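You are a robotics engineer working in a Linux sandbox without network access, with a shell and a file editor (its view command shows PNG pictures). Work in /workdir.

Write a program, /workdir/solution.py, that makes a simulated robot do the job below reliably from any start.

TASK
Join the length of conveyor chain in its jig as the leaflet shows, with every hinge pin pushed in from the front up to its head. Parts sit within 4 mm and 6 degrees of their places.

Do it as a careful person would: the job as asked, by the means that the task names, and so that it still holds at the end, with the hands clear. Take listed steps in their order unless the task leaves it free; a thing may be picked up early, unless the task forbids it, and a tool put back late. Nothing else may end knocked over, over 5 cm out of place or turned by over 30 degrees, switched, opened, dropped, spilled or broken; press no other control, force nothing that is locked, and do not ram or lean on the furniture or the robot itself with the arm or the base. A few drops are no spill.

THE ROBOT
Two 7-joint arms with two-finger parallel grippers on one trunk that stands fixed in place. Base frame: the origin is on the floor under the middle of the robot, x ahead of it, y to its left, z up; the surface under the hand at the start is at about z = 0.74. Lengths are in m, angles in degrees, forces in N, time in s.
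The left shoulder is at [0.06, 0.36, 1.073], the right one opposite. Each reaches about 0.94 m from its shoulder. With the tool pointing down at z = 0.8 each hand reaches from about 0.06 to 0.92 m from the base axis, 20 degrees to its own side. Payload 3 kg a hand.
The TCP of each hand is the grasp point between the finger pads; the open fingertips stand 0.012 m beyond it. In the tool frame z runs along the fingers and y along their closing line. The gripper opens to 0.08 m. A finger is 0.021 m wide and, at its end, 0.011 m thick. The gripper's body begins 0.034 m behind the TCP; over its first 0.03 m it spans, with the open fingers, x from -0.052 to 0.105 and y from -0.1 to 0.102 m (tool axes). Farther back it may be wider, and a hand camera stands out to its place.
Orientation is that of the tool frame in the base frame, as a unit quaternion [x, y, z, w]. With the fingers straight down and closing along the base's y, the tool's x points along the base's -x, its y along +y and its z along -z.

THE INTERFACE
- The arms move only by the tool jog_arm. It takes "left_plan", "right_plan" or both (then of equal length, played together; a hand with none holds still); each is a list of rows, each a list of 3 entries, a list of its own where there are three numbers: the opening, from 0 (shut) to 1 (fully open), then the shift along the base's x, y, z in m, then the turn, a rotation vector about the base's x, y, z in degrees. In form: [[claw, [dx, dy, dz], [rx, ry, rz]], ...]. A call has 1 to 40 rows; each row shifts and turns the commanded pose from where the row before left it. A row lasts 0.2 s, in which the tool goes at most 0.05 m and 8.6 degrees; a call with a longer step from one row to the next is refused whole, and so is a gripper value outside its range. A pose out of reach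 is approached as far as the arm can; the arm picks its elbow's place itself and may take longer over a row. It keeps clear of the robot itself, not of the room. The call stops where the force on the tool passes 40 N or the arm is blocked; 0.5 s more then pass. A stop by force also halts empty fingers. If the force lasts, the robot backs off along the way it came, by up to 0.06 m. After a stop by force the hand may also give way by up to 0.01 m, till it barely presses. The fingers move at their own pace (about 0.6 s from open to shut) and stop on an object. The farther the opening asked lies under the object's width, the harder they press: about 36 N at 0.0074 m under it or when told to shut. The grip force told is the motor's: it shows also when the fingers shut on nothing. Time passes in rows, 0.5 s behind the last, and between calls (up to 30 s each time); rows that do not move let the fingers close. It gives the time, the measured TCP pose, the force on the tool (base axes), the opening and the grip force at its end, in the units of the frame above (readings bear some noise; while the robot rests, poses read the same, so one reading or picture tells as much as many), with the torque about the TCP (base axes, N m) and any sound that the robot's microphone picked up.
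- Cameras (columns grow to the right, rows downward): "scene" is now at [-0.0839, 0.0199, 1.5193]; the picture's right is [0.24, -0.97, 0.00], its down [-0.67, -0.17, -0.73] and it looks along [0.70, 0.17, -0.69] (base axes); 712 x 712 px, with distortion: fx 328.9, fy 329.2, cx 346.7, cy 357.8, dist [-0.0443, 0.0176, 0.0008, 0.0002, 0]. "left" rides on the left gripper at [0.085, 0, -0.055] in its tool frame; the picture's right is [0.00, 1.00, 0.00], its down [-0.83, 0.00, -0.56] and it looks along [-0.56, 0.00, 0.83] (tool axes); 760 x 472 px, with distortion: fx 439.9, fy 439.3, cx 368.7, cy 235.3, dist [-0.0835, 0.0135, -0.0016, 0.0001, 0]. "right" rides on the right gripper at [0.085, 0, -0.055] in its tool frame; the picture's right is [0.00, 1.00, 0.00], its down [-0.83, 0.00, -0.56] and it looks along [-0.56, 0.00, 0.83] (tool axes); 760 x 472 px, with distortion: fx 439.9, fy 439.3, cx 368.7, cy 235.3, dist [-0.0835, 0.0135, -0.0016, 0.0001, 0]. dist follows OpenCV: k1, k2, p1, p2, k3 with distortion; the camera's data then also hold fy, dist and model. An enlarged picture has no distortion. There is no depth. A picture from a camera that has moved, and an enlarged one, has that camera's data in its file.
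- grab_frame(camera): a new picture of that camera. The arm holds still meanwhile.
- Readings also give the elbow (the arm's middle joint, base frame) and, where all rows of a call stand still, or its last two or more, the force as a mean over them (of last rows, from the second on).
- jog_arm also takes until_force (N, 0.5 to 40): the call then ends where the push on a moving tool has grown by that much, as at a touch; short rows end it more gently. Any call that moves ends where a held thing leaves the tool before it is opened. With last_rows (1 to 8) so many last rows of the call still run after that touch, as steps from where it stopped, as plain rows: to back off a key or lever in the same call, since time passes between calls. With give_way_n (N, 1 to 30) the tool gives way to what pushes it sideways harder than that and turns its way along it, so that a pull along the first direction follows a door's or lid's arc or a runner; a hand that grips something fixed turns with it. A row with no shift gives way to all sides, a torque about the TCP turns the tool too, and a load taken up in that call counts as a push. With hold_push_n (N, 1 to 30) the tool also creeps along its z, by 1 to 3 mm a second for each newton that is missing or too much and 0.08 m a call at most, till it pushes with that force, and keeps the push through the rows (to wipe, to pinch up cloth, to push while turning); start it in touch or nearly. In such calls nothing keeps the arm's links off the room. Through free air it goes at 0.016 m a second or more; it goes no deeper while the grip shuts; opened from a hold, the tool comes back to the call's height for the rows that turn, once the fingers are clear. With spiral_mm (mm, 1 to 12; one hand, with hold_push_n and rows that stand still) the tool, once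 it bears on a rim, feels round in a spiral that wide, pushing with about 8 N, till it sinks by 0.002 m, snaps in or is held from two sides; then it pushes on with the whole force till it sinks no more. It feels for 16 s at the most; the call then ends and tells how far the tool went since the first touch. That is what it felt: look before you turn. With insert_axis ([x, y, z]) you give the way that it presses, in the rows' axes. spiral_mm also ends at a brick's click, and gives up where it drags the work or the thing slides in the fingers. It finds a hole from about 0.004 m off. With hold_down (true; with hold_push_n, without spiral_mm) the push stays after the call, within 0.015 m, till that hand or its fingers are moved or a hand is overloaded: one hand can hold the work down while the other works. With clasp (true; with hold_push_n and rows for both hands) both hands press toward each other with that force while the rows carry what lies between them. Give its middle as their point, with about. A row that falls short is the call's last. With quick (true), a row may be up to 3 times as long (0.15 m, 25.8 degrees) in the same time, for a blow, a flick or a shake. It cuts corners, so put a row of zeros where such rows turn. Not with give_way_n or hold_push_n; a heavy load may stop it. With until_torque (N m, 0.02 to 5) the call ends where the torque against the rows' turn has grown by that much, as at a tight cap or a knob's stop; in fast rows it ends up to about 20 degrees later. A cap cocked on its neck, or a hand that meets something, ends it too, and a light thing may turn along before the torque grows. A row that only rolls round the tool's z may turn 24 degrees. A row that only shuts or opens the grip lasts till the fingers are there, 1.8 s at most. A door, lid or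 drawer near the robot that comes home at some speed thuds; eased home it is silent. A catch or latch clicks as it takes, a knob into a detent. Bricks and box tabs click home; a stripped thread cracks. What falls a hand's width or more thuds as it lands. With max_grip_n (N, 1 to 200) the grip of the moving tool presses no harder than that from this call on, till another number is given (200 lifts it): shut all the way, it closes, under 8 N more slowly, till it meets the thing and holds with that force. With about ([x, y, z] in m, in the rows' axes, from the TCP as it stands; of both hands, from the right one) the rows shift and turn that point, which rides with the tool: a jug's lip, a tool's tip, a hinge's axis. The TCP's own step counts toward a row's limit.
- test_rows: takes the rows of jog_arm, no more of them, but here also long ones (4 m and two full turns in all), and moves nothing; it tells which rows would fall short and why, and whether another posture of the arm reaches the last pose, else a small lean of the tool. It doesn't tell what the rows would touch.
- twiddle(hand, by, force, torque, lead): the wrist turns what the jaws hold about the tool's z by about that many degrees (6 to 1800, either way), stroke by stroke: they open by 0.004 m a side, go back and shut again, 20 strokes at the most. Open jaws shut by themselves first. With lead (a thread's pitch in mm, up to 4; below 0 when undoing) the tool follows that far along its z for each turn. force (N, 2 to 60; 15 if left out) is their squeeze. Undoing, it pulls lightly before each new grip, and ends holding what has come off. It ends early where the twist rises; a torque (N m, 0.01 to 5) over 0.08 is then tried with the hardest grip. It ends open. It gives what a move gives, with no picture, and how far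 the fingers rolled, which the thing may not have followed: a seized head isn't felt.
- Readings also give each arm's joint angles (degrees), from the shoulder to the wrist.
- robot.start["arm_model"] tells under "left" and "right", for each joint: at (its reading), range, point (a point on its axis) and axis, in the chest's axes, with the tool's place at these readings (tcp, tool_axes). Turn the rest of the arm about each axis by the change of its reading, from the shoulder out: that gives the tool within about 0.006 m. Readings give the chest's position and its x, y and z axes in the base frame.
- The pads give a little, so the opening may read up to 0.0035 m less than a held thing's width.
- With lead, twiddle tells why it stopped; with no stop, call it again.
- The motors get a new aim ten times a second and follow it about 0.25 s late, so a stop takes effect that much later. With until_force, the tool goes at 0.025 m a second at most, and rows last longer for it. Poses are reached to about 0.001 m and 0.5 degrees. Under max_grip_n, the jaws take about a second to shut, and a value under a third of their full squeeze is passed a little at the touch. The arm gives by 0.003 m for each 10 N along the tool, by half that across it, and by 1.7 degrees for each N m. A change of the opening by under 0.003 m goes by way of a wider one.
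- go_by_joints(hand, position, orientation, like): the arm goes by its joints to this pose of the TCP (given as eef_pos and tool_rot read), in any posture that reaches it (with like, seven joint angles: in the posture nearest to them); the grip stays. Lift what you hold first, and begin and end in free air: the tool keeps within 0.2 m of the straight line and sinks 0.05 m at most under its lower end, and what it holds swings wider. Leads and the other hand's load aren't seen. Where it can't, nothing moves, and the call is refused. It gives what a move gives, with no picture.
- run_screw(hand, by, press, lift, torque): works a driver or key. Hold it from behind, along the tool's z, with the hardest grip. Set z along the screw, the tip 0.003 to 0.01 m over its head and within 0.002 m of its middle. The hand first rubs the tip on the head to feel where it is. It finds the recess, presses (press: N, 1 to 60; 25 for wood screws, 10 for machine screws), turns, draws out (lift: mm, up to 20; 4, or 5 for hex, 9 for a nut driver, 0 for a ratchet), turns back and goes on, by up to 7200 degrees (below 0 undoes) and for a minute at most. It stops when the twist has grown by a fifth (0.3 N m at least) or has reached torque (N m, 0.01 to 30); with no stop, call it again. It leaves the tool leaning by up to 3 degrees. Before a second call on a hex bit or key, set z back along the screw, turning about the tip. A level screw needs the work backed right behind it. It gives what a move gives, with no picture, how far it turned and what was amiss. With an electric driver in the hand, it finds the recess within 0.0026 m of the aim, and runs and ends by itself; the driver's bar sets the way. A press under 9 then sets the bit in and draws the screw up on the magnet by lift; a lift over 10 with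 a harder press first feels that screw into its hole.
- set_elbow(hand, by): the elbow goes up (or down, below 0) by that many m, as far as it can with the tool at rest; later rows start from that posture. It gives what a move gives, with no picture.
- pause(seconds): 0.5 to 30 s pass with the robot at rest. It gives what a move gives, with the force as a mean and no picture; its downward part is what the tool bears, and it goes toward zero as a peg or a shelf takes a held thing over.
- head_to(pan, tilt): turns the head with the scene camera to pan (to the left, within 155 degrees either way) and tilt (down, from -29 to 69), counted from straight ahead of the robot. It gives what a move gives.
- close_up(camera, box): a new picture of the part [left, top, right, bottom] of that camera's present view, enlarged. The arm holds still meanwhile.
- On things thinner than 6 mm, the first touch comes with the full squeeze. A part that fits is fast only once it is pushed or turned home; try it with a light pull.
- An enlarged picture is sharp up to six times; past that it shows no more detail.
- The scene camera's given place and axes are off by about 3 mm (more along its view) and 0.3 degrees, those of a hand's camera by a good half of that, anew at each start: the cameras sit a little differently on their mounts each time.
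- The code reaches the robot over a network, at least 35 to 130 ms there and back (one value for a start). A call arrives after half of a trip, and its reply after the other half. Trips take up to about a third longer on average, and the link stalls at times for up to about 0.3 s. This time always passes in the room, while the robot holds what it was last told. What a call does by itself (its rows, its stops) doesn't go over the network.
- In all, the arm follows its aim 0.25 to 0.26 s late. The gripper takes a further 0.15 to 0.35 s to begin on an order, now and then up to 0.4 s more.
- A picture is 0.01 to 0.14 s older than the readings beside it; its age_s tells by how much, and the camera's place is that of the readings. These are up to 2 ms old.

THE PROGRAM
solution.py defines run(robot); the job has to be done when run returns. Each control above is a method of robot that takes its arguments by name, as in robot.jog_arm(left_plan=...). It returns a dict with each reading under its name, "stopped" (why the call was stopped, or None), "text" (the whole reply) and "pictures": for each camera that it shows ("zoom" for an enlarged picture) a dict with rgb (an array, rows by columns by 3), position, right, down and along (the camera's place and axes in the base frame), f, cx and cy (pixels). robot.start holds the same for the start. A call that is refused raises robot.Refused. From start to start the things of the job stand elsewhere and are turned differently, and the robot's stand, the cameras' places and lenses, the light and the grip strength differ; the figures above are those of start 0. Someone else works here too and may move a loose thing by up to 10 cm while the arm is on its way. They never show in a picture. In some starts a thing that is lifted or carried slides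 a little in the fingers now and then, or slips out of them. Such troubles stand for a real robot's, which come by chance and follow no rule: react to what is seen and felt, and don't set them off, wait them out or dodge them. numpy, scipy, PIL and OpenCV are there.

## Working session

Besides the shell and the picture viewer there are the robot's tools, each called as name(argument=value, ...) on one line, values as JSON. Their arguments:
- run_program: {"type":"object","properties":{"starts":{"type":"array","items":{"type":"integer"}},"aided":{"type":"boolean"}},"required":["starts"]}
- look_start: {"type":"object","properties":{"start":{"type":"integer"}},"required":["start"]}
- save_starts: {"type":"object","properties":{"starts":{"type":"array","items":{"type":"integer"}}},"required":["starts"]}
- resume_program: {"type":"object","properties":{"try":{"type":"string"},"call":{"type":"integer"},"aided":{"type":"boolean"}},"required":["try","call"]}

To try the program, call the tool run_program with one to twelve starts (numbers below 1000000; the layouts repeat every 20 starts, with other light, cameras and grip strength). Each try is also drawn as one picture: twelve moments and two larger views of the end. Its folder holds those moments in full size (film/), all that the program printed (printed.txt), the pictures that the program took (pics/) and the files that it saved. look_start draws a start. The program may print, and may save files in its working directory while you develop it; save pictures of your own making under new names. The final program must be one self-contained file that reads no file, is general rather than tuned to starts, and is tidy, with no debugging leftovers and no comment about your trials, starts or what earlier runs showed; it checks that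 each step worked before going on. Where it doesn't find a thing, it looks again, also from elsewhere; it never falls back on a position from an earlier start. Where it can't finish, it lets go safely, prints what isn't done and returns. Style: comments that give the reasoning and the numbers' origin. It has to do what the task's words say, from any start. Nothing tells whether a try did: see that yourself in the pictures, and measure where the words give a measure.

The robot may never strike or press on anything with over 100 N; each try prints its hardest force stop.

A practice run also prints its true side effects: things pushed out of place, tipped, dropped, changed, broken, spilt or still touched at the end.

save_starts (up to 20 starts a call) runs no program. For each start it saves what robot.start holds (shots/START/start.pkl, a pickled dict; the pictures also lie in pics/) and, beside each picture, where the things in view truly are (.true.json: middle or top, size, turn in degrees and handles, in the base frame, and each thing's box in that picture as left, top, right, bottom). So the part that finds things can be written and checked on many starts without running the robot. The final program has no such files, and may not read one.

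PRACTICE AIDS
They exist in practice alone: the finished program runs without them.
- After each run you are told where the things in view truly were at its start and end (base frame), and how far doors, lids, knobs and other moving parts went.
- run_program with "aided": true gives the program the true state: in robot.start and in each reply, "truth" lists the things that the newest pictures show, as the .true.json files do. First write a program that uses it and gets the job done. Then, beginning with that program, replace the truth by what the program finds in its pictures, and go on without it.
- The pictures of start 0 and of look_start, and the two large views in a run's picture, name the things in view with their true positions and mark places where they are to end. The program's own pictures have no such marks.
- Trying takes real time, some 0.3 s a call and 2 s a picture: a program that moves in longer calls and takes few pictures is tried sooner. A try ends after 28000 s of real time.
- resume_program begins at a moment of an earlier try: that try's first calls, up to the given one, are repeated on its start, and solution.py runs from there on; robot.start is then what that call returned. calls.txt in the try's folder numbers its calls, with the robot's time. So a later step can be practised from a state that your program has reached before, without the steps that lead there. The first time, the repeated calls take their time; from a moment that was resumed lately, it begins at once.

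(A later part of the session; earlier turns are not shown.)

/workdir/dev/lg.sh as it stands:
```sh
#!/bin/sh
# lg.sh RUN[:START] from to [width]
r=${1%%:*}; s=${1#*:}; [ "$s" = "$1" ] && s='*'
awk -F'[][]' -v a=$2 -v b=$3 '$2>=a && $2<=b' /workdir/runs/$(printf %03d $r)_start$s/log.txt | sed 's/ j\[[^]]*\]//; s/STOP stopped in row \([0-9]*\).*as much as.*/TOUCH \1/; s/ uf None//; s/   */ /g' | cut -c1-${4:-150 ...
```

run_program(starts=[81,89,90,91,93,94])

```text
start 81: the program ran to its end; ended at 827 s after 412 calls; force stops 0; side effects: none; picture: runs/024_start81/film.png
truly, at the start (base frame, m): plain link middle [0.522, 0.209, 0.748], turned -101.0 degrees; flight link middle [0.649, 0.276, 0.762], turned 83.0 degrees; plain link middle [0.768, 0.372, 0.748], turned -43.0 degrees; plain link middle [0.645, 0.471, 0.748], turned -160.0 degrees; plain link middle [0.54, 0.047, 0.748], turned 39.0 degrees; flight link middle [0.568, 0.332, 0.762], turned 2.0 degrees; plain link middle [0.515, -0.068, 0.748], turned -62.0 degrees; plain link middle [0.743, 0.043, 0.748], turned 126.0 degrees; hinge pin middle [0.752, -0.16, 0.763], turned -90.0 degrees; hinge pin middle [0.752, -0.19, 0.763], turned -90.0 degrees; hinge pin middle [0.752, -0.219, 0.763], turned -90.0 degrees; hinge pin middle [0.752, -0.25, 0.763], turned -90.0 degrees; hinge pin middle [0.752, -0.279, 0.763], turned -90.0 degrees; hinge pin middle [0.752, -0.31, 0.763], turned -90.0 degrees; hinge pin middle [0.752, -0.339, 0.763], turned -90.0 degrees
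truly, at the end (base frame, m): plain link middle [0.635, 0.063, 0.778], turned -90.0 degrees; flight link middle [0.635, 0.102, 0.792], turned -90.0 degrees; plain link middle [0.635, -0.098, 0.778], turned -90.0 degrees; plain link middle [0.635, -0.019, 0.778], turned -90.0 degrees; plain link middle [0.635, 0.022, 0.778], turned -90.0 degrees; flight link middle [0.635, -0.058, 0.792], turned -90.0 degrees; plain link middle [0.635, 0.142, 0.778], turned -90.0 degrees; plain link middle [0.635, -0.138, 0.778], turned -90.0 degrees; hinge pin middle [0.63, 0.122, 0.777], turned -90.0 degrees; hinge pin middle [0.63, 0.082, 0.777], turned -90.0 degrees; hinge pin middle [0.63, 0.042, 0.777], turned -90.0 degrees; hinge pin middle [0.63, 0.002, 0.777], turned -90.0 degrees
links 8 pins 7 t 819 {'recover': 1, 'survey': 1, 'add_link': 8, 'lay_link': 9, 'add_pin': 7, 'thread_pin': 7, 'press_pin': 8, 'seat_pin': 14, 'put_down': 1}
The chain is joined and every pin is home.

start 89: the program ran to its end; ended at 786 s after 393 calls; force stops 0; side effects: none; picture: runs/024_start89/film.png
truly, at the start (base frame, m): plain link middle [0.428, 0.333, 0.748], turned 96.0 degrees; flight link middle [0.668, 0.232, 0.762], turned 123.0 degrees; plain link middle [0.599, 0.569, 0.748], turned -28.0 degrees; plain link middle [0.643, 0.059, 0.748], turned -92.0 degrees; plain link middle [0.706, 0.38, 0.748], turned -159.0 degrees; flight link middle [0.517, 0.399, 0.762], turned -141.0 degrees; plain link middle [0.438, 0.237, 0.748], turned 21.0 degrees; plain link middle [0.445, 0.053, 0.748], turned 178.0 degrees; hinge pin middle [0.652, -0.06, 0.763], turned -90.0 degrees; hinge pin middle [0.652, -0.09, 0.763], turned -90.0 degrees; hinge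 pin middle [0.652, -0.119, 0.763], turned -90.0 degrees; hinge pin middle [0.652, -0.15, 0.763], turned -90.0 degrees; hinge pin middle [0.652, -0.179, 0.763], turned -90.0 degrees; hinge pin middle [0.652, -0.21, 0.763], turned -90.0 degrees; hinge pin middle [0.652, -0.239, 0.763], turned -90.0 degrees; chain leaflet middle [0.843, -0.032, 0.873], turned -85.0 degrees
truly, at the end (base frame, m): plain link middle [0.535, 0.161, 0.778], turned -90.0 degrees; flight link middle [0.535, 0.042, 0.792], turned -90.0 degrees; plain link middle [0.535, 0.082, 0.778], turned -90.0 degrees; plain link middle [0.535, -0.038, 0.778], turned -90.0 degrees; plain link middle [0.535, 0.122, 0.778], turned -90.0 degrees; flight link middle [0.535, 0.201, 0.792], turned -90.0 degrees; plain link middle [0.535, 0.002, 0.778], turned -90.0 degrees; plain link middle [0.535, 0.241, 0.778], turned -91.0 degrees; hinge pin middle [0.53, 0.221, 0.777], turned -90.0 degrees; hinge pin middle [0.53, 0.181, 0.777], turned -90.0 degrees; hinge pin middle [0.53, 0.141, 0.777], turned -90.0 degrees; hinge pin middle [0.53, 0.102, 0.777], turned -90.0 degrees
links 8 pins 7 t 778 {'recover': 1, 'survey': 1, 'add_link': 8, 'lay_link': 8, 'add_pin': 7, 'thread_pin': 7, 'press_pin': 8, 'seat_pin': 14, 'put_down': 2, 'set_right': 1}
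The chain is joined and every pin is home.

start 90: the program ran to its end; ended at 705 s after 364 calls; force stops 0; side effects: none; picture: runs/024_start90/film.png
truly, at the start (base frame, m): plain link middle [0.373, 0.199, 0.748], turned -146.0 degrees; flight link middle [0.688, 0.216, 0.762], turned -106.0 degrees; plain link middle [0.539, 0.312, 0.748], turned -170.0 degrees; plain link middle [0.601, 0.23, 0.748], turned -87.0 degrees; plain link middle [0.627, 0.056, 0.748], turned 21.0 degrees; flight link middle [0.672, 0.38, 0.762], turned 16.0 degrees; plain link middle [0.629, -0.122, 0.748], turned 41.0 degrees; plain link middle [0.353, -0.004, 0.748], turned 63.0 degrees; hinge pin middle [0.602, -0.21, 0.763], turned -90.0 degrees; hinge pin middle [0.602, -0.24, 0.763], turned -90.0 degrees; hinge pin middle [0.602, -0.269, 0.763], turned -90.0 degrees; hinge pin middle [0.602, -0.3, 0.763], turned -90.0 degrees; hinge pin middle [0.602, -0.329, 0.763], turned -90.0 degrees; hinge pin middle [0.602, -0.36, 0.763], turned -90.0 degrees; hinge pin middle [0.602, -0.389, 0.763], turned -90.0 degrees; chain leaflet middle [0.815, -0.08, 0.873], turned -91.0 degrees
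truly, at the end (base frame, m): plain link middle [0.485, 0.011, 0.778], turned -90.0 degrees; flight link middle [0.485, 0.052, 0.792], turned -90.0 degrees; plain link middle [0.485, -0.149, 0.778], turned -90.0 degrees; plain link middle [0.486, -0.07, 0.778], turned -90.0 degrees; plain link middle [0.485, -0.03, 0.778], turned -90.0 degrees; flight link middle [0.485, -0.109, 0.792], turned -90.0 degrees; plain link middle [0.486, -0.189, 0.778], turned -90.0 degrees; plain link middle [0.485, 0.092, 0.778], turned -90.0 degrees; hinge pin middle [0.48, 0.072, 0.777], turned -90.0 degrees; hinge pin middle [0.48, 0.032, 0.777], turned -90.0 degrees; hinge pin middle [0.48, -0.009, 0.777], turned -90.0 degrees; hinge pin middle [0.48, -0.05, 0.777], turned -90.0 degrees
links 8 pins 7 t 699 {'recover': 1, 'survey': 1, 'add_link': 8, 'lay_link': 8, 'add_pin': 7, 'thread_pin': 7, 'press_pin': 7, 'seat_pin': 14}
The chain is joined and every pin is home.

start 91: the program ran to its end; ended at 867 s after 437 calls; force stops 0; side effects: none; picture: runs/024_start91/film.png
truly, at the start (base frame, m): plain link middle [0.817, 0.294, 0.748], turned 0.0 degrees; flight link middle [0.757, 0.162, 0.762], turned 37.0 degrees; plain link middle [0.492, 0.215, 0.748], turned 113.0 degrees; plain link middle [0.63, 0.472, 0.748], turned 157.0 degrees; plain link middle [0.539, 0.607, 0.748], turned -143.0 degrees; flight link middle [0.529, 0.324, 0.762], turned -23.0 degrees; plain link middle [0.606, -0.25, 0.748], turned 153.0 degrees; plain link middle [0.511, 0.048, 0.748], turned 145.0 degrees; hinge pin middle [0.752, -0.06, 0.763], turned -90.0 degrees; hinge pin middle [0.752, -0.09, 0.763], turned -90.0 degrees; hinge pin middle [0.752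, -0.119, 0.763], turned -90.0 degrees; hinge pin middle [0.752, -0.15, 0.763], turned -90.0 degrees; hinge pin middle [0.752, -0.179, 0.763], turned -90.0 degrees; hinge pin middle [0.752, -0.21, 0.763], turned -90.0 degrees; hinge pin middle [0.752, -0.239, 0.763], turned -90.0 degrees
truly, at the end (base frame, m): plain link middle [0.635, 0.083, 0.778], turned -90.0 degrees; flight link middle [0.635, 0.043, 0.792], turned -90.0 degrees; plain link middle [0.635, 0.003, 0.778], turned -90.0 degrees; plain link middle [0.635, -0.037, 0.778], turned -90.0 degrees; plain link middle [0.635, 0.122, 0.778], turned -90.0 degrees; flight link middle [0.635, 0.201, 0.792], turned -90.0 degrees; plain link middle [0.635, 0.162, 0.778], turned -90.0 degrees; plain link middle [0.635, 0.241, 0.778], turned -90.0 degrees; hinge pin middle [0.63, 0.221, 0.777], turned -90.0 degrees; hinge pin middle [0.63, 0.182, 0.777], turned -90.0 degrees; hinge pin middle [0.63, 0.142, 0.777], turned -90.0 degrees; hinge pin middle [0.63, 0.102, 0.777], turned -90.0 degrees
[320] link 8: the left arm stopped: stopped in row 8 (left hand): the held thing left the tool; the commanded pose is now the measured one
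links 8 pins 7 t 859 {'recover': 2, 'survey': 2, 'add_link': 9, 'lay_link': 8, 'add_pin': 7, 'thread_pin': 7, 'press_pin': 8, 'seat_pin': 14, 'put_down': 2, 'set_right': 1}
The chain is joined and every pin is home.

start 93: the program ran to its end; ended at 793 s after 395 calls; force stops 0; side effects: none; picture: runs/024_start93/film.png
truly, at the start (base frame, m): plain link middle [0.476, 0.34, 0.748], turned 71.0 degrees; flight link middle [0.606, 0.334, 0.762], turned 112.0 degrees; plain link middle [0.416, 0.454, 0.748], turned -74.0 degrees; plain link middle [0.435, 0.178, 0.748], turned 33.0 degrees; plain link middle [0.633, 0.249, 0.748], turned -3.0 degrees; flight link middle [0.846, 0.282, 0.762], turned -30.0 degrees; plain link middle [0.461, 0.032, 0.748], turned 180.0 degrees; plain link middle [0.622, -0.004, 0.748], turned 75.0 degrees; hinge pin middle [0.652, -0.11, 0.763], turned -90.0 degrees; hinge pin middle [0.652, -0.14, 0.763], turned -90.0 degrees; hinge pin middle [0.652, -0.169, 0.763], turned -90.0 degrees; hinge pin middle [0.652, -0.2, 0.763], turned -90.0 degrees; hinge pin middle [0.652, -0.229, 0.763], turned -90.0 degrees; hinge pin middle [0.652, -0.26, 0.763], turned -90.0 degrees; hinge pin middle [0.652, -0.289, 0.763], turned -90.0 degrees; chain leaflet middle [0.872, -0.029, 0.873], turned -88.0 degrees
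truly, at the end (base frame, m): plain link middle [0.535, 0.11, 0.778], turned -90.0 degrees; flight link middle [0.535, 0.151, 0.792], turned -90.0 degrees; plain link middle [0.535, 0.031, 0.778], turned -90.0 degrees; plain link middle [0.535, -0.05, 0.778], turned -90.0 degrees; plain link middle [0.535, 0.07, 0.778], turned -90.0 degrees; flight link middle [0.535, -0.009, 0.792], turned -90.0 degrees; plain link middle [0.535, 0.191, 0.778], turned -90.0 degrees; plain link middle [0.536, -0.09, 0.778], turned -90.0 degrees; hinge pin middle [0.53, 0.171, 0.777], turned -90.0 degrees; hinge pin middle [0.53, 0.13, 0.777], turned -90.0 degrees; hinge pin middle [0.53, 0.09, 0.777], turned -90.0 degrees; hinge pin middle [0.53, 0.051, 0.777], turned -90.0 degrees
links 8 pins 7 t 786 {'recover': 1, 'survey': 1, 'add_link': 8, 'lay_link': 8, 'put_down': 4, 'add_pin': 7, 'thread_pin': 7, 'press_pin': 7, 'seat_pin': 14}
The chain is joined and every pin is home.

start 94: the program ran to its end; ended at 839 s after 429 calls; force stops 0; side effects: none; picture: runs/024_start94/film.png
truly, at the start (base frame, m): plain link middle [0.471, 0.495, 0.748], turned -176.0 degrees; flight link middle [0.819, 0.371, 0.762], turned -91.0 degrees; plain link middle [0.394, 0.396, 0.748], turned 160.0 degrees; plain link middle [0.422, 0.291, 0.748], turned -62.0 degrees; plain link middle [0.728, 0.195, 0.748], turned -102.0 degrees; flight link middle [0.518, 0.397, 0.762], turned 131.0 degrees; plain link middle [0.711, 0.079, 0.748], turned -11.0 degrees; plain link middle [0.436, 0.2, 0.748], turned -4.0 degrees; hinge pin middle [0.652, -0.111, 0.763], turned -90.0 degrees; hinge pin middle [0.652, -0.141, 0.763], turned -90.0 degrees; hinge pin middle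 [0.652, -0.169, 0.763], turned -90.0 degrees; hinge pin middle [0.652, -0.201, 0.763], turned -90.0 degrees; hinge pin middle [0.652, -0.229, 0.763], turned -90.0 degrees; hinge pin middle [0.652, -0.261, 0.763], turned -90.0 degrees; hinge pin middle [0.652, -0.289, 0.763], turned -90.0 degrees
truly, at the end (base frame, m): plain link middle [0.535, 0.032, 0.778], turned -90.0 degrees; flight link middle [0.535, 0.151, 0.792], turned -90.0 degrees; plain link middle [0.535, -0.048, 0.778], turned -90.0 degrees; plain link middle [0.535, 0.111, 0.778], turned -90.0 degrees; plain link middle [0.535, -0.088, 0.778], turned -90.0 degrees; flight link middle [0.535, -0.008, 0.792], turned -90.0 degrees; plain link middle [0.535, 0.191, 0.778], turned -90.0 degrees; plain link middle [0.535, 0.071, 0.778], turned -90.0 degrees; hinge pin middle [0.53, 0.171, 0.777], turned -90.0 degrees; hinge pin middle [0.53, 0.131, 0.777], turned -90.0 degrees; hinge pin middle [0.53, 0.091, 0.777], turned -90.0 degrees; hinge pin middle [0.53, 0.052, 0.777], turned -90.0 degrees
[272] link 7: the hand met something on the way down
links 8 pins 7 t 832 {'recover': 2, 'survey': 2, 'add_link': 9, 'lay_link': 8, 'add_pin': 7, 'thread_pin': 7, 'press_pin': 10, 'seat_pin': 14, 'put_down': 3}
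The chain is joined and every pin is home.
```

View /workdir/runs/024_start94/film.png

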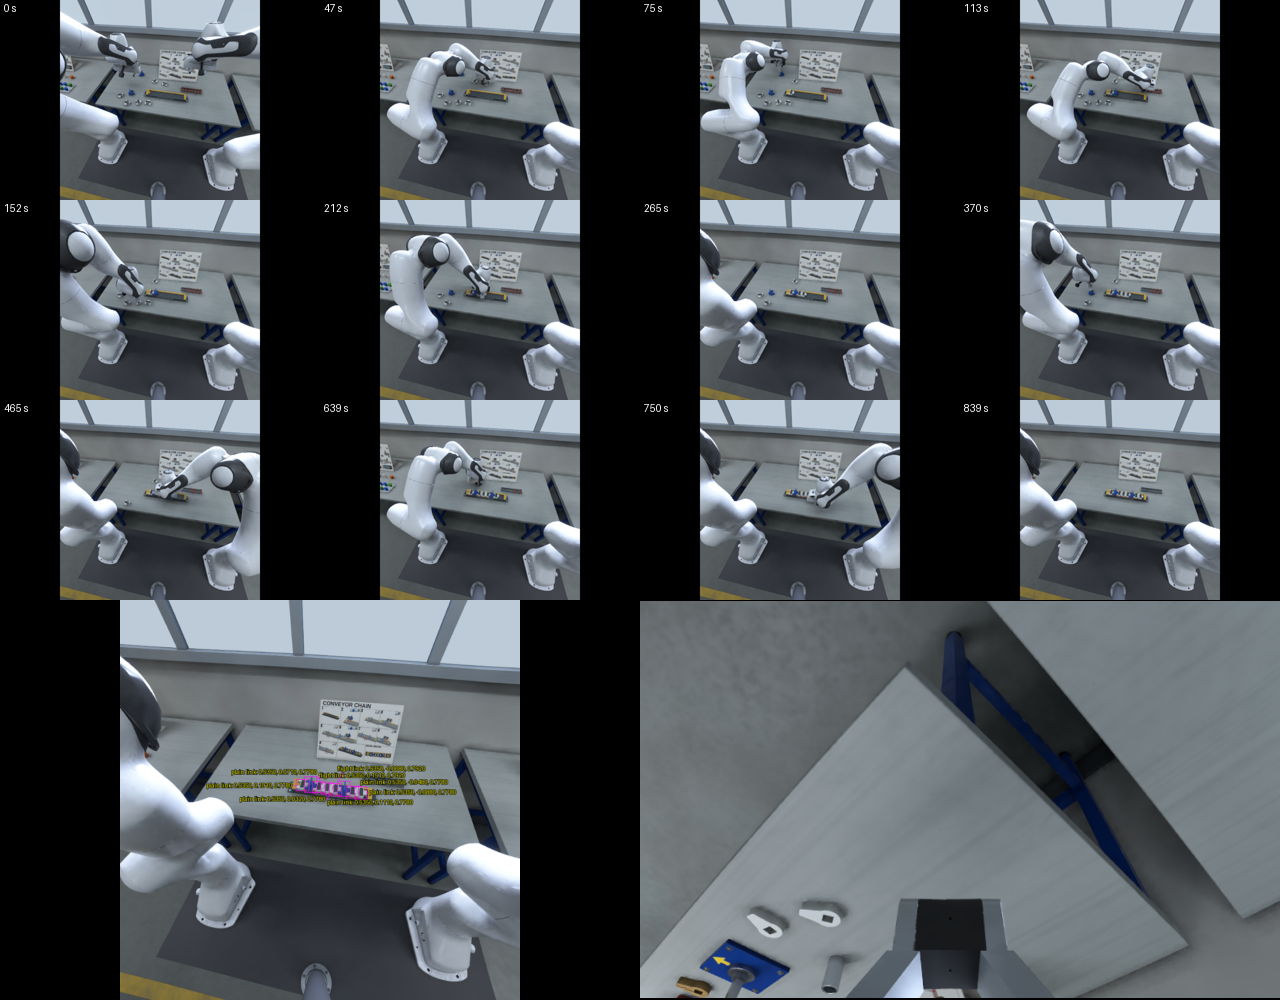

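```bash
cd /workdir && dev/lg.sh 24:94 262 300 230; ls runs/024_start94 | head -80
```

```text
[262] t514 r rows 3 d[-6. 0. -0.] -> [482.3 11.1 785.6] F[-0.3 0.6 0.4] w0.1 
[262] SEAT_PIN 5
[263] t517 r rows 10 d[-13.9 -0.3 66.2] -> [468.8 10.2 852. ] F[0. 0.4 0.3] w0.1 
[264] see_jig fit yellow match 0.96 off [ 0.23 -0.52 0. 0. -0. 0.17]
[264] see_link fit white match 0.78 off [-1.04 -0.59 0.06 -0.05 0.1 0.11]
[264] link 4 at [-0.2 -0.19 0.65 0.06] 
[264] see_link fit blue match 0.70 off [-0.55 0.22 0.47 0.28 0.21 -0.05]
[264] see_link best_fit blue match 0.77 off [-0.15 -0.01 0.35 0.07 0.45 0.07]
[264] link 5 at [-0.41 -0.18 0.42 -0.07] 
[264] gaps {0: 0.0, 1: 0.1, 2: 0.4, 3: -0.1, 4: -0.1, 5: -0.2}
[264] see_head fit red match 0.86 off [-0.04 0.28 -0. 0. -0. -0. ]
[264] head -0.12
[264] ADD_LINK 6
[264] plan [393. 395. 749.] left cost 0 open 68 risk 0.0 reach 449 [414. 369.]
[265] t520 r rows 7 d[ -8.4 -7.6 221.1] -> [ 459.8 3.7 1072.1] F[ 0.1 -0.8 0. ] w0.1 
[266] t524 r SWING -> [ 358.2 -655.8 1072.9] like [-45, 10, 0, 115, 0, 60, 0] 
[267] t527 l SWING -> [ 478.1 403.4 1072.8] like [-6, 10, 0, 115, 0, 60, -26] 
[268] t529 l rows 10 d[ -85.1 -8.5 -235.7] -> [393.2 393.8 836.7] F[-1.4 -0.4 0.1] w68.6 
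[269] noted [('w', 393, 396, 748, 160, 0.65)]
[269] plan [393. 396. 748.] left cost 0 open 68 risk 0.0 reach 450 [414. 369.]
[270] t531 l rows 3 d[-0.2 1.3 -0. ] -> [392.6 395.9 836.7] F[ 0.3 0.2 -0.2] w68.6 
[271] t534 l rows 14 d[ -0. -0.1 -66.1] uf 4 -> [392.7 396. 771.3] F[ 0.6 0. -0.3] w68.6 
[272] t536 l rows 5 d[ -0. -0. -12.] uf 6 -> [393.2 396.1 766. ] F[0. 0.2 2.8] w68.6 TOUCH 5
[272] TROUBLE in add_link the hand met something on the way down
[272] RECOVER
[272] SURVEY
[273] t539 l rows 11 d[ 85. 9.2 307. ] -> [ 478.1 404.3 1071.6] F[ 0. -0.2 -0.5] w68.6 
[274] t541 l SWING -> [ 235.8 741.6 1072.9] like [-65, 10, 0, 115, 0, 60, 0] 
[275] noted [('w', 389, 326, 748, 123, 0.7), ('w', 729, 194, 747, 79, 0.54)]
[276] noted [('w', 729, 194, 748, 79, 0.55), ('r', 652, -230, 763, -90, 0.89), ('r', 652, -290, 763, -90, 0.88)]
[276] ADD_LINK 6
[276] plan [389. 326. 748.] left cost 0 open 68 risk 0.0 reach 454 [414. 294.]
[277] t547 l SWING -> [ 478.3 317.2 1072.9] like [6, 10, 0, 115, 0, 60, -51] 
[278] t549 l rows 10 d[ -89.8 9.1 -235.8] -> [388.5 325.4 836.3] F[-0.5 -0.6 0. ] w68.6 
[279] noted [('w', 389, 327, 748, 124, 0.66)]
[279] plan [389. 327. 748.] left cost 0 open 68 risk 0.0 reach 454 [414. 294.]
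[280] t551 l rows 3 d[ 0.1 1.2 -0. ] -> [388.1 326.5 836.3] F[ 0.2 -0.5 0.1] w68.6 
[281] t554 l rows 14 d[ -0. -0. -66.1] uf 4 -> [388.8 327.2 771.1] F[0.6 1.1 0. ] w68.6 
[282] t556 l rows 4 d[ -0. -0. -12.] uf 6 -> [388.4 327.1 759.4] F[ 0.1 -0.5 -0.4] w68.6 
[283] t557 l rows 1 d[0. 0. 0.] -> [388.3 327.1 759.4] F[-0.3 0.2 -0.7] w54.8 
[283] PUT_DOWN
[284] t561 l rows 13 d[ 25.6 -33.7 25.4] -> [413.5 293.2 784.8] F[-0.1 -0.5 -0.9] w54.8 
[285] t562 l rows 6 d[ 0. 0. -17.] uf 2 -> [413.9 293.1 768.5] F[-1.3 0.6 -0.8] w54.8 
[286] t566 l rows 21 d[ 0. 0. -14.] uf 2 -> [414.1 293.5 759.8] F[0.5 0. 0. ] w54.8 TOUCH 14
[287] t567 l rows 1 d[0. 0. 0.] -> [414. 293.4 759.8] F[ 0.6 0.1 -0.5] w67.9 
[287] plan [414. 294. 748.] right cost 0 open 68 risk 0.0 reach 54 None
[288] t570 l rows 11 d[ 58.8 -11. 313.2] -> [ 473.9 282.6 1072.8] F[-0.1 -0.4 1. ] w67.9 
[289] t572 l SWING -> [ 236.2 741.4 1073. ] like [-65, 10, 0, 115, 0, 60, 0] 
[290] t576 r SWING -> [ 317. 114.9 1073.3] like [62, 10, 0, 115, 0, 60, 92] 
[291] t579 r rows 11 d[ 97.2 178.9 -236.3] -> [415. 293.7 836.1] F[ 0.4 -0.1 0.3] w68.2 
[292] noted [('w', 414, 294, 749, 151, 0.64)]
[292] plan [414. 294. 749.] right cost 0 open 68 risk 0.0 reach 54 None
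[293] t581 r rows 3 d[-0.1 -0.2 -0. ] -> [415. 293.5 835.9] F[-0.2 0.6 0. ] w68.2 
[294] t584 r rows 14 d[ 0. 0. -65.8] uf 4 -> [414.2 294.5 771.1] F[0.5 0.4 0.2] w68.2 
[295] t586 r rows 5 d[ 0. 0. -12.] uf 6 -> [414.6 293.4 758.9] F[-0.6 0.7 -0.2] w68.2 
[296] t587 r rows 1 d[0. 0. 0.] -> [414.6 293.4 758.9] F[0.1 0.3 0.5] w54.9 
[297] t592 r rows 21 d[ 49.9 -361.2 84.4] -> [463.4 -67.9 843.2] F[ 0.2 0.3 -1.1] w54.9 
[297] LAY_LINK 6 0
[298] t594 r rows 6 d[ 69.7 0.1 -32.9] -> [534.1 -67.3 810.4] F[ 0.6 0.5 -1.1] w54.9 
[299] see_held fit white match 0.83 off [-0.04 -0.01 -0.33 -0.04 -0.16 -0.04]
[299] held [ 0.63 -0.02 0.03 -0.2 -0.5 0.07]
[299] see_jig fit yellow match 0.94 off [ 0.46 -0.98 0. -0. -0. 0.04]
[299] link 5 at [-0.41 -0.18 0.42 -0.07] NOT SEEN
[300] t596 r rows 7 d[ -0.8 -0.6 -19.9] uf 6 -> [533.4 -68.2 791.1] F[ 0.1 -0.4 -1.4] w54.9 
calls.txt
film
film.png
log.txt
ov_016.jpg
ov_017.jpg
ov_020.jpg
ov_026.jpg
ov_038.jpg
ov_040.jpg
ov_047.jpg
ov_057.jpg
ov_059.jpg
ov_066.jpg
ov_078.jpg
ov_080.jpg
ov_088.jpg
ov_098.jpg
ov_100.jpg
ov_107.jpg
ov_118.jpg
ov_120.jpg
ov_128.jpg
ov_139.jpg
ov_149.jpg
ov_155.jpg
ov_168.jpg
ov_173.jpg
ov_181.jpg
ov_191.jpg
ov_193.jpg
ov_203.jpg
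ov_212.jpg
ov_221.jpg
ov_226.jpg
ov_232.jpg
ov_244.jpg
ov_246.jpg
ov_252.jpg
ov_264.jpg
ov_269.jpg
ov_275.jpg
ov_276.jpg
ov_279.jpg
ov_292.jpg
ov_299.jpg
ov_310.jpg
ov_315.jpg
ov_325.jpg
ov_334.jpg
ov_346.jpg
ov_351.jpg
ov_357.jpg
ov_369.jpg
ov_371.jpg
ov_378.jpg
ov_393.jpg
ov_394.jpg
ov_396.jpg
ov_403.jpg
ov_405.jpg
ov_407.jpg
ov_414.jpg
ov_416.jpg
ov_418.jpg
ov_425.jpg
ov_427.jpg
pics
printed.txt
solution.py
```

run_program(starts=[95,96,97,98,99,85,92])

```text
start 95: the program ran to its end; ended at 961 s after 502 calls; force stops 0; side effects: none; picture: runs/025_start95/film.png
truly, at the start (base frame, m): plain link middle [0.82, 0.325, 0.748], turned -81.0 degrees; flight link middle [0.813, 0.021, 0.762], turned -19.0 degrees; plain link middle [0.49, 0.433, 0.748], turned -21.0 degrees; plain link middle [0.768, 0.104, 0.748], turned -85.0 degrees; plain link middle [0.551, 0.291, 0.748], turned -179.0 degrees; flight link middle [0.544, 0.122, 0.762], turned 26.0 degrees; plain link middle [0.519, -0.179, 0.748], turned 51.0 degrees; plain link middle [0.519, -0.003, 0.748], turned 78.0 degrees; hinge pin middle [0.752, -0.111, 0.763], turned -90.0 degrees; hinge pin middle [0.752, -0.141, 0.763], turned -90.0 degrees; hinge pin middle [0.752, -0.169, 0.763], turned -90.0 degrees; hinge pin middle [0.752, -0.201, 0.763], turned -90.0 degrees; hinge pin middle [0.752, -0.229, 0.763], turned -90.0 degrees; hinge pin middle [0.752, -0.261, 0.763], turned -90.0 degrees; hinge pin middle [0.752, -0.289, 0.763], turned -90.0 degrees
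truly, at the end (base frame, m): plain link middle [0.635, -0.049, 0.778], turned -90.0 degrees; flight link middle [0.635, -0.009, 0.792], turned -90.0 degrees; plain link middle [0.635, 0.072, 0.778], turned -90.0 degrees; plain link middle [0.635, 0.031, 0.778], turned -90.0 degrees; plain link middle [0.635, 0.112, 0.778], turned -90.0 degrees; flight link middle [0.635, 0.152, 0.792], turned -90.0 degrees; plain link middle [0.635, 0.191, 0.778], turned -90.0 degrees; plain link middle [0.635, -0.089, 0.778], turned -91.0 degrees; hinge pin middle [0.63, 0.172, 0.777], turned -90.0 degrees; hinge pin middle [0.63, 0.132, 0.777], turned -90.0 degrees; hinge pin middle [0.63, 0.092, 0.777], turned -90.0 degrees; hinge pin middle [0.63, 0.051, 0.777], turned -90.0 degrees
links 8 pins 7 t 952 {'recover': 1, 'survey': 1, 'add_link': 8, 'lay_link': 12, 'add_pin': 7, 'thread_pin': 7, 'press_pin': 10, 'seat_pin': 14, 'put_down': 2, 'set_right': 3}
The chain is joined and every pin is home.

start 96: the program ran to its end; ended at 809 s after 398 calls; force stops 0; side effects: none; picture: runs/025_start96/film.png
truly, at the start (base frame, m): plain link middle [0.544, 0.189, 0.748], turned 103.0 degrees; flight link middle [0.541, 0.298, 0.762], turned -34.0 degrees; plain link middle [0.528, 0.449, 0.748], turned -133.0 degrees; plain link middle [0.719, 0.334, 0.748], turned -86.0 degrees; plain link middle [0.904, 0.333, 0.748], turned -146.0 degrees; flight link middle [0.754, 0.182, 0.762], turned 70.0 degrees; plain link middle [0.749, 0.042, 0.748], turned 38.0 degrees; plain link middle [0.505, 0.092, 0.748], turned 71.0 degrees; hinge pin middle [0.752, -0.111, 0.763], turned -90.0 degrees; hinge pin middle [0.752, -0.141, 0.763], turned -90.0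 degrees; hinge pin middle [0.752, -0.169, 0.763], turned -90.0 degrees; hinge pin middle [0.752, -0.201, 0.763], turned -90.0 degrees; hinge pin middle [0.752, -0.229, 0.763], turned -90.0 degrees; hinge pin middle [0.752, -0.261, 0.763], turned -90.0 degrees; hinge pin middle [0.752, -0.289, 0.763], turned -90.0 degrees
truly, at the end (base frame, m): plain link middle [0.635, -0.049, 0.778], turned -90.0 degrees; flight link middle [0.635, 0.151, 0.792], turned -90.0 degrees; plain link middle [0.635, 0.072, 0.778], turned -90.0 degrees; plain link middle [0.635, 0.032, 0.778], turned -90.0 degrees; plain link middle [0.635, -0.089, 0.778], turned -90.0 degrees; flight link middle [0.635, -0.008, 0.792], turned -90.0 degrees; plain link middle [0.635, 0.191, 0.778], turned -90.0 degrees; plain link middle [0.635, 0.112, 0.778], turned -90.0 degrees; hinge pin middle [0.63, 0.171, 0.777], turned -90.0 degrees; hinge pin middle [0.63, 0.131, 0.777], turned -90.0 degrees; hinge pin middle [0.63, 0.092, 0.777], turned -90.0 degrees; hinge pin middle [0.63, 0.052, 0.777], turned -90.0 degrees
links 8 pins 7 t 800 {'recover': 1, 'survey': 1, 'add_link': 8, 'lay_link': 8, 'add_pin': 7, 'thread_pin': 7, 'press_pin': 8, 'seat_pin': 14, 'set_right': 1, 'put_down': 2}
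The chain is joined and every pin is home.

start 97: the program ran to its end; ended at 1195 s after 606 calls; force stops 0; side effects: none; picture: runs/025_start97/film.png
truly, at the start (base frame, m): plain link middle [0.416, 0.2, 0.748], turned -45.0 degrees; flight link middle [0.633, 0.328, 0.762], turned -89.0 degrees; plain link middle [0.425, 0.288, 0.748], turned 88.0 degrees; plain link middle [0.628, 0.197, 0.748], turned -98.0 degrees; plain link middle [0.613, -0.03, 0.748], turned -87.0 degrees; flight link middle [0.411, 0.438, 0.762], turned -129.0 degrees; plain link middle [0.41, 0.025, 0.748], turned -155.0 degrees; plain link middle [0.645, 0.074, 0.748], turned -21.0 degrees; hinge pin middle [0.652, -0.16, 0.763], turned -90.0 degrees; hinge pin middle [0.652, -0.19, 0.763], turned -90.0 degrees; hinge pin middle [0.652, -0.219, 0.763], turned -90.0 degrees; hinge pin middle [0.652, -0.25, 0.763], turned -90.0 degrees; hinge pin middle [0.652, -0.279, 0.763], turned -90.0 degrees; hinge pin middle [0.652, -0.31, 0.763], turned -90.0 degrees; hinge pin middle [0.652, -0.339, 0.763], turned -90.0 degrees; chain leaflet middle [0.841, 0.106, 0.873], turned -89.0 degrees
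truly, at the end (base frame, m): plain link middle [0.535, 0.02, 0.778], turned -90.0 degrees; flight link middle [0.535, 0.099, 0.792], turned -90.0 degrees; plain link middle [0.535, -0.02, 0.778], turned -90.0 degrees; plain link middle [0.535, -0.1, 0.778], turned -89.0 degrees; plain link middle [0.536, -0.14, 0.778], turned -90.0 degrees; flight link middle [0.535, -0.06, 0.792], turned -90.0 degrees; plain link middle [0.535, 0.06, 0.778], turned -90.0 degrees; plain link middle [0.535, 0.139, 0.778], turned -90.0 degrees; hinge pin middle [0.53, 0.119, 0.777], turned -90.0 degrees; hinge pin middle [0.53, 0.079, 0.777], turned -90.0 degrees; hinge pin middle [0.53, 0.04, 0.777], turned -90.0 degrees; hinge pin middle [0.53, 0.0, 0.777], turned -90.0 degrees
[265] link 7: the fingers did not close on the part as they should
[287] link 7: the left arm stopped: stopped in row 13 (left hand): the held thing left the tool; the commanded pose is now the measured one
[359] link 8: link 7 is not in its place
[437] link 8: the right arm stopped: stopped in row 7 (right hand): the held thing left the tool; the commanded pose is now the measured one
links 8 pins 7 t 1187 {'recover': 5, 'survey': 5, 'add_link': 13, 'lay_link': 11, 'add_pin': 7, 'thread_pin': 7, 'press_pin': 9, 'seat_pin': 14, 'put_down': 5, 'set_right': 6}
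The chain is joined and every pin is home.

start 98: the program ran to its end; ended at 801 s after 418 calls; force stops 0; side effects: none; picture: runs/025_start98/film.png
truly, at the start (base frame, m): plain link middle [0.437, 0.154, 0.748], turned 42.0 degrees; flight link middle [0.762, 0.13, 0.762], turned 174.0 degrees; plain link middle [0.557, 0.358, 0.748], turned -66.0 degrees; plain link middle [0.579, 0.232, 0.748], turned -76.0 degrees; plain link middle [0.413, -0.078, 0.748], turned 174.0 degrees; flight link middle [0.661, 0.298, 0.762], turned 4.0 degrees; plain link middle [0.651, -0.125, 0.748], turned 154.0 degrees; plain link middle [0.475, 0.051, 0.748], turned 19.0 degrees; hinge pin middle [0.652, -0.21, 0.763], turned -90.0 degrees; hinge pin middle [0.652, -0.24, 0.763], turned -90.0 degrees; hinge pin middle [0.652, -0.269, 0.763], turned -90.0 degrees; hinge pin middle [0.652, -0.3, 0.763], turned -90.0 degrees; hinge pin middle [0.652, -0.329, 0.763], turned -90.0 degrees; hinge pin middle [0.652, -0.36, 0.763], turned -90.0 degrees; hinge pin middle [0.652, -0.389, 0.763], turned -90.0 degrees; chain leaflet middle [0.872, -0.141, 0.873], turned -101.0 degrees
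truly, at the end (base frame, m): plain link middle [0.535, -0.068, 0.778], turned -90.0 degrees; flight link middle [0.535, 0.051, 0.792], turned -90.0 degrees; plain link middle [0.535, -0.19, 0.778], turned -90.0 degrees; plain link middle [0.536, -0.15, 0.778], turned -90.0 degrees; plain link middle [0.535, -0.029, 0.778], turned -89.0 degrees; flight link middle [0.535, -0.109, 0.792], turned -90.0 degrees; plain link middle [0.535, 0.011, 0.778], turned -90.0 degrees; plain link middle [0.535, 0.091, 0.778], turned -90.0 degrees; hinge pin middle [0.53, 0.071, 0.777], turned -90.0 degrees; hinge pin middle [0.53, -0.009, 0.777], turned -90.0 degrees; hinge pin middle [0.53, -0.049, 0.777], turned -90.0 degrees; hinge pin middle [0.53, -0.129, 0.777], turned -90.0 degrees; hinge pin middle [0.53, 0.031, 0.777], turned -90.0 degrees
[45] link 2: the left arm stopped: stopped in row 7 (left hand): the held thing left the tool; the commanded pose is now the measured one
links 8 pins 7 t 794 {'recover': 2, 'survey': 2, 'add_link': 9, 'lay_link': 9, 'search': 1, 'set_right': 1, 'add_pin': 7, 'thread_pin': 7, 'press_pin': 8, 'seat_pin': 14, 'put_down': 1}
The chain is joined and every pin is home.

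start 99: the program ran to its end; ended at 858 s after 449 calls; force stops 0; side effects: none; picture: runs/025_start99/film.png
truly, at the start (base frame, m): plain link middle [0.504, 0.226, 0.748], turned -96.0 degrees; flight link middle [0.736, 0.29, 0.762], turned 2.0 degrees; plain link middle [0.627, 0.454, 0.748], turned 124.0 degrees; plain link middle [0.767, 0.028, 0.748], turned 2.0 degrees; plain link middle [0.763, 0.46, 0.748], turned 147.0 degrees; flight link middle [0.524, 0.371, 0.762], turned 35.0 degrees; plain link middle [0.56, -0.256, 0.748], turned -115.0 degrees; plain link middle [0.536, 0.091, 0.748], turned -134.0 degrees; hinge pin middle [0.752, -0.11, 0.763], turned -90.0 degrees; hinge pin middle [0.752, -0.14, 0.763], turned -90.0 degrees; hinge pin middle [0.752, -0.169, 0.763], turned -90.0 degrees; hinge pin middle [0.752, -0.2, 0.763], turned -90.0 degrees; hinge pin middle [0.752, -0.229, 0.763], turned -90.0 degrees; hinge pin middle [0.752, -0.26, 0.763], turned -90.0 degrees; hinge pin middle [0.752, -0.289, 0.763], turned -90.0 degrees
truly, at the end (base frame, m): plain link middle [0.635, 0.073, 0.778], turned -90.0 degrees; flight link middle [0.635, -0.008, 0.792], turned -90.0 degrees; plain link middle [0.635, -0.089, 0.778], turned -90.0 degrees; plain link middle [0.635, -0.048, 0.778], turned -91.0 degrees; plain link middle [0.635, 0.033, 0.778], turned -90.0 degrees; flight link middle [0.635, 0.152, 0.792], turned -90.0 degrees; plain link middle [0.635, 0.113, 0.778], turned -90.0 degrees; plain link middle [0.635, 0.192, 0.778], turned -90.0 degrees; hinge pin middle [0.63, 0.172, 0.777], turned -90.0 degrees; hinge pin middle [0.63, 0.132, 0.777], turned -90.0 degrees; hinge pin middle [0.63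, 0.093, 0.777], turned -90.0 degrees; hinge pin middle [0.63, 0.053, 0.777], turned -90.0 degrees; hinge pin middle [0.63, 0.013, 0.777], turned -90.0 degrees; hinge pin middle [0.63, -0.028, 0.777], turned -90.0 degrees; hinge pin middle [0.63, -0.068, 0.777], turned -90.0 degrees
links 8 pins 7 t 850 {'recover': 1, 'survey': 1, 'add_link': 8, 'lay_link': 9, 'add_pin': 7, 'thread_pin': 7, 'press_pin': 9, 'seat_pin': 14, 'put_down': 2, 'set_right': 1}
The chain is joined and every pin is home.

start 85: the program ran to its end; ended at 868 s after 453 calls; force stops 0; side effects: none; picture: runs/025_start85/film.png
truly, at the start (base frame, m): plain link middle [0.484, 0.245, 0.748], turned -145.0 degrees; flight link middle [0.704, 0.067, 0.762], turned -85.0 degrees; plain link middle [0.482, 0.372, 0.748], turned 162.0 degrees; plain link middle [0.832, 0.342, 0.748], turned 72.0 degrees; plain link middle [0.62, 0.354, 0.748], turned 11.0 degrees; flight link middle [0.703, 0.477, 0.762], turned 27.0 degrees; plain link middle [0.449, 0.059, 0.748], turned 76.0 degrees; plain link middle [0.662, 0.164, 0.748], turned -84.0 degrees; hinge pin middle [0.702, -0.111, 0.763], turned -90.0 degrees; hinge pin middle [0.702, -0.141, 0.763], turned -90.0 degrees; hinge pin middle [0.702, -0.169, 0.763], turned -90.0 degrees; hinge pin middle [0.702, -0.201, 0.763], turned -90.0 degrees; hinge pin middle [0.702, -0.229, 0.763], turned -90.0 degrees; hinge pin middle [0.702, -0.261, 0.763], turned -90.0 degrees; hinge pin middle [0.702, -0.289, 0.763], turned -90.0 degrees; chain leaflet middle [0.894, 0.056, 0.873], turned -96.0 degrees
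truly, at the end (base frame, m): plain link middle [0.585, 0.191, 0.778], turned -91.0 degrees; flight link middle [0.585, -0.008, 0.792], turned -90.0 degrees; plain link middle [0.585, 0.032, 0.778], turned -90.0 degrees; plain link middle [0.585, -0.048, 0.778], turned -90.0 degrees; plain link middle [0.585, 0.111, 0.778], turned -91.0 degrees; flight link middle [0.585, 0.151, 0.792], turned -90.0 degrees; plain link middle [0.585, 0.071, 0.778], turned -90.0 degrees; plain link middle [0.585, -0.088, 0.778], turned -90.0 degrees; hinge pin middle [0.58, 0.171, 0.777], turned -90.0 degrees; hinge pin middle [0.579, 0.091, 0.777], turned -90.0 degrees; hinge pin middle [0.58, 0.051, 0.777], turned -90.0 degrees; hinge pin middle [0.58, 0.131, 0.777], turned -91.0 degrees
[197] link 5: the left arm stopped: stopped in row 12 (left hand): the held thing left the tool; the commanded pose is now the measured one
links 8 pins 7 t 860 {'recover': 2, 'survey': 2, 'add_link': 9, 'lay_link': 8, 'add_pin': 7, 'thread_pin': 7, 'press_pin': 10, 'seat_pin': 14, 'put_down': 4, 'set_right': 1}
The chain is joined and every pin is home.

start 92: the program ran to its end; ended at 847 s after 424 calls; force stops 0; side effects: none; picture: runs/025_start92/film.png
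truly, at the start (base frame, m): plain link middle [0.485, -0.341, 0.748], turned -6.0 degrees; flight link middle [0.789, -0.341, 0.762], turned 115.0 degrees; plain link middle [0.711, -0.196, 0.748], turned -147.0 degrees; plain link middle [0.79, -0.074, 0.748], turned 101.0 degrees; plain link middle [0.914, -0.307, 0.748], turned 132.0 degrees; flight link middle [0.612, -0.23, 0.762], turned 0.0 degrees; plain link middle [0.701, -0.419, 0.748], turned -163.0 degrees; plain link middle [0.62, -0.498, 0.748], turned 29.0 degrees; hinge pin middle [0.489, -0.645, 0.763], turned -135.0 degrees; hinge pin middle [0.468, -0.667, 0.763], turned -135.0 degrees; hinge pin middle [0.447, -0.687, 0.763], turned -135.0 degrees; hinge pin middle [0.425, -0.709, 0.763], turned -135.0 degrees; hinge pin middle [0.405, -0.729, 0.763], turned -135.0 degrees; hinge pin middle [0.383, -0.751, 0.763], turned -135.0 degrees; hinge pin middle [0.362, -0.772, 0.763], turned -135.0 degrees
truly, at the end (base frame, m): plain link middle [0.62, -0.349, 0.778], turned -135.0 degrees; flight link middle [0.478, -0.491, 0.792], turned -135.0 degrees; plain link middle [0.564, -0.405, 0.778], turned -135.0 degrees; plain link middle [0.536, -0.433, 0.778], turned -135.0 degrees; plain link middle [0.422, -0.548, 0.778], turned -135.0 degrees; flight link middle [0.592, -0.377, 0.792], turned -135.0 degrees; plain link middle [0.45, -0.519, 0.778], turned -135.0 degrees; plain link middle [0.507, -0.462, 0.778], turned -135.0 degrees; hinge pin middle [0.603, -0.36, 0.777], turned -135.0 degrees; hinge pin middle [0.518, -0.444, 0.777], turned -135.0 degrees; hinge pin middle [0.574, -0.387, 0.777], turned -135.0 degrees; hinge pin middle [0.546, -0.416, 0.777], turned -135.0 degrees
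links 8 pins 7 t 841 {'recover': 1, 'survey': 1, 'add_link': 8, 'lay_link': 9, 'add_pin': 7, 'thread_pin': 7, 'press_pin': 9, 'seat_pin': 14, 'put_down': 3, 'set_right': 1}
The chain is joined and every pin is home.
```

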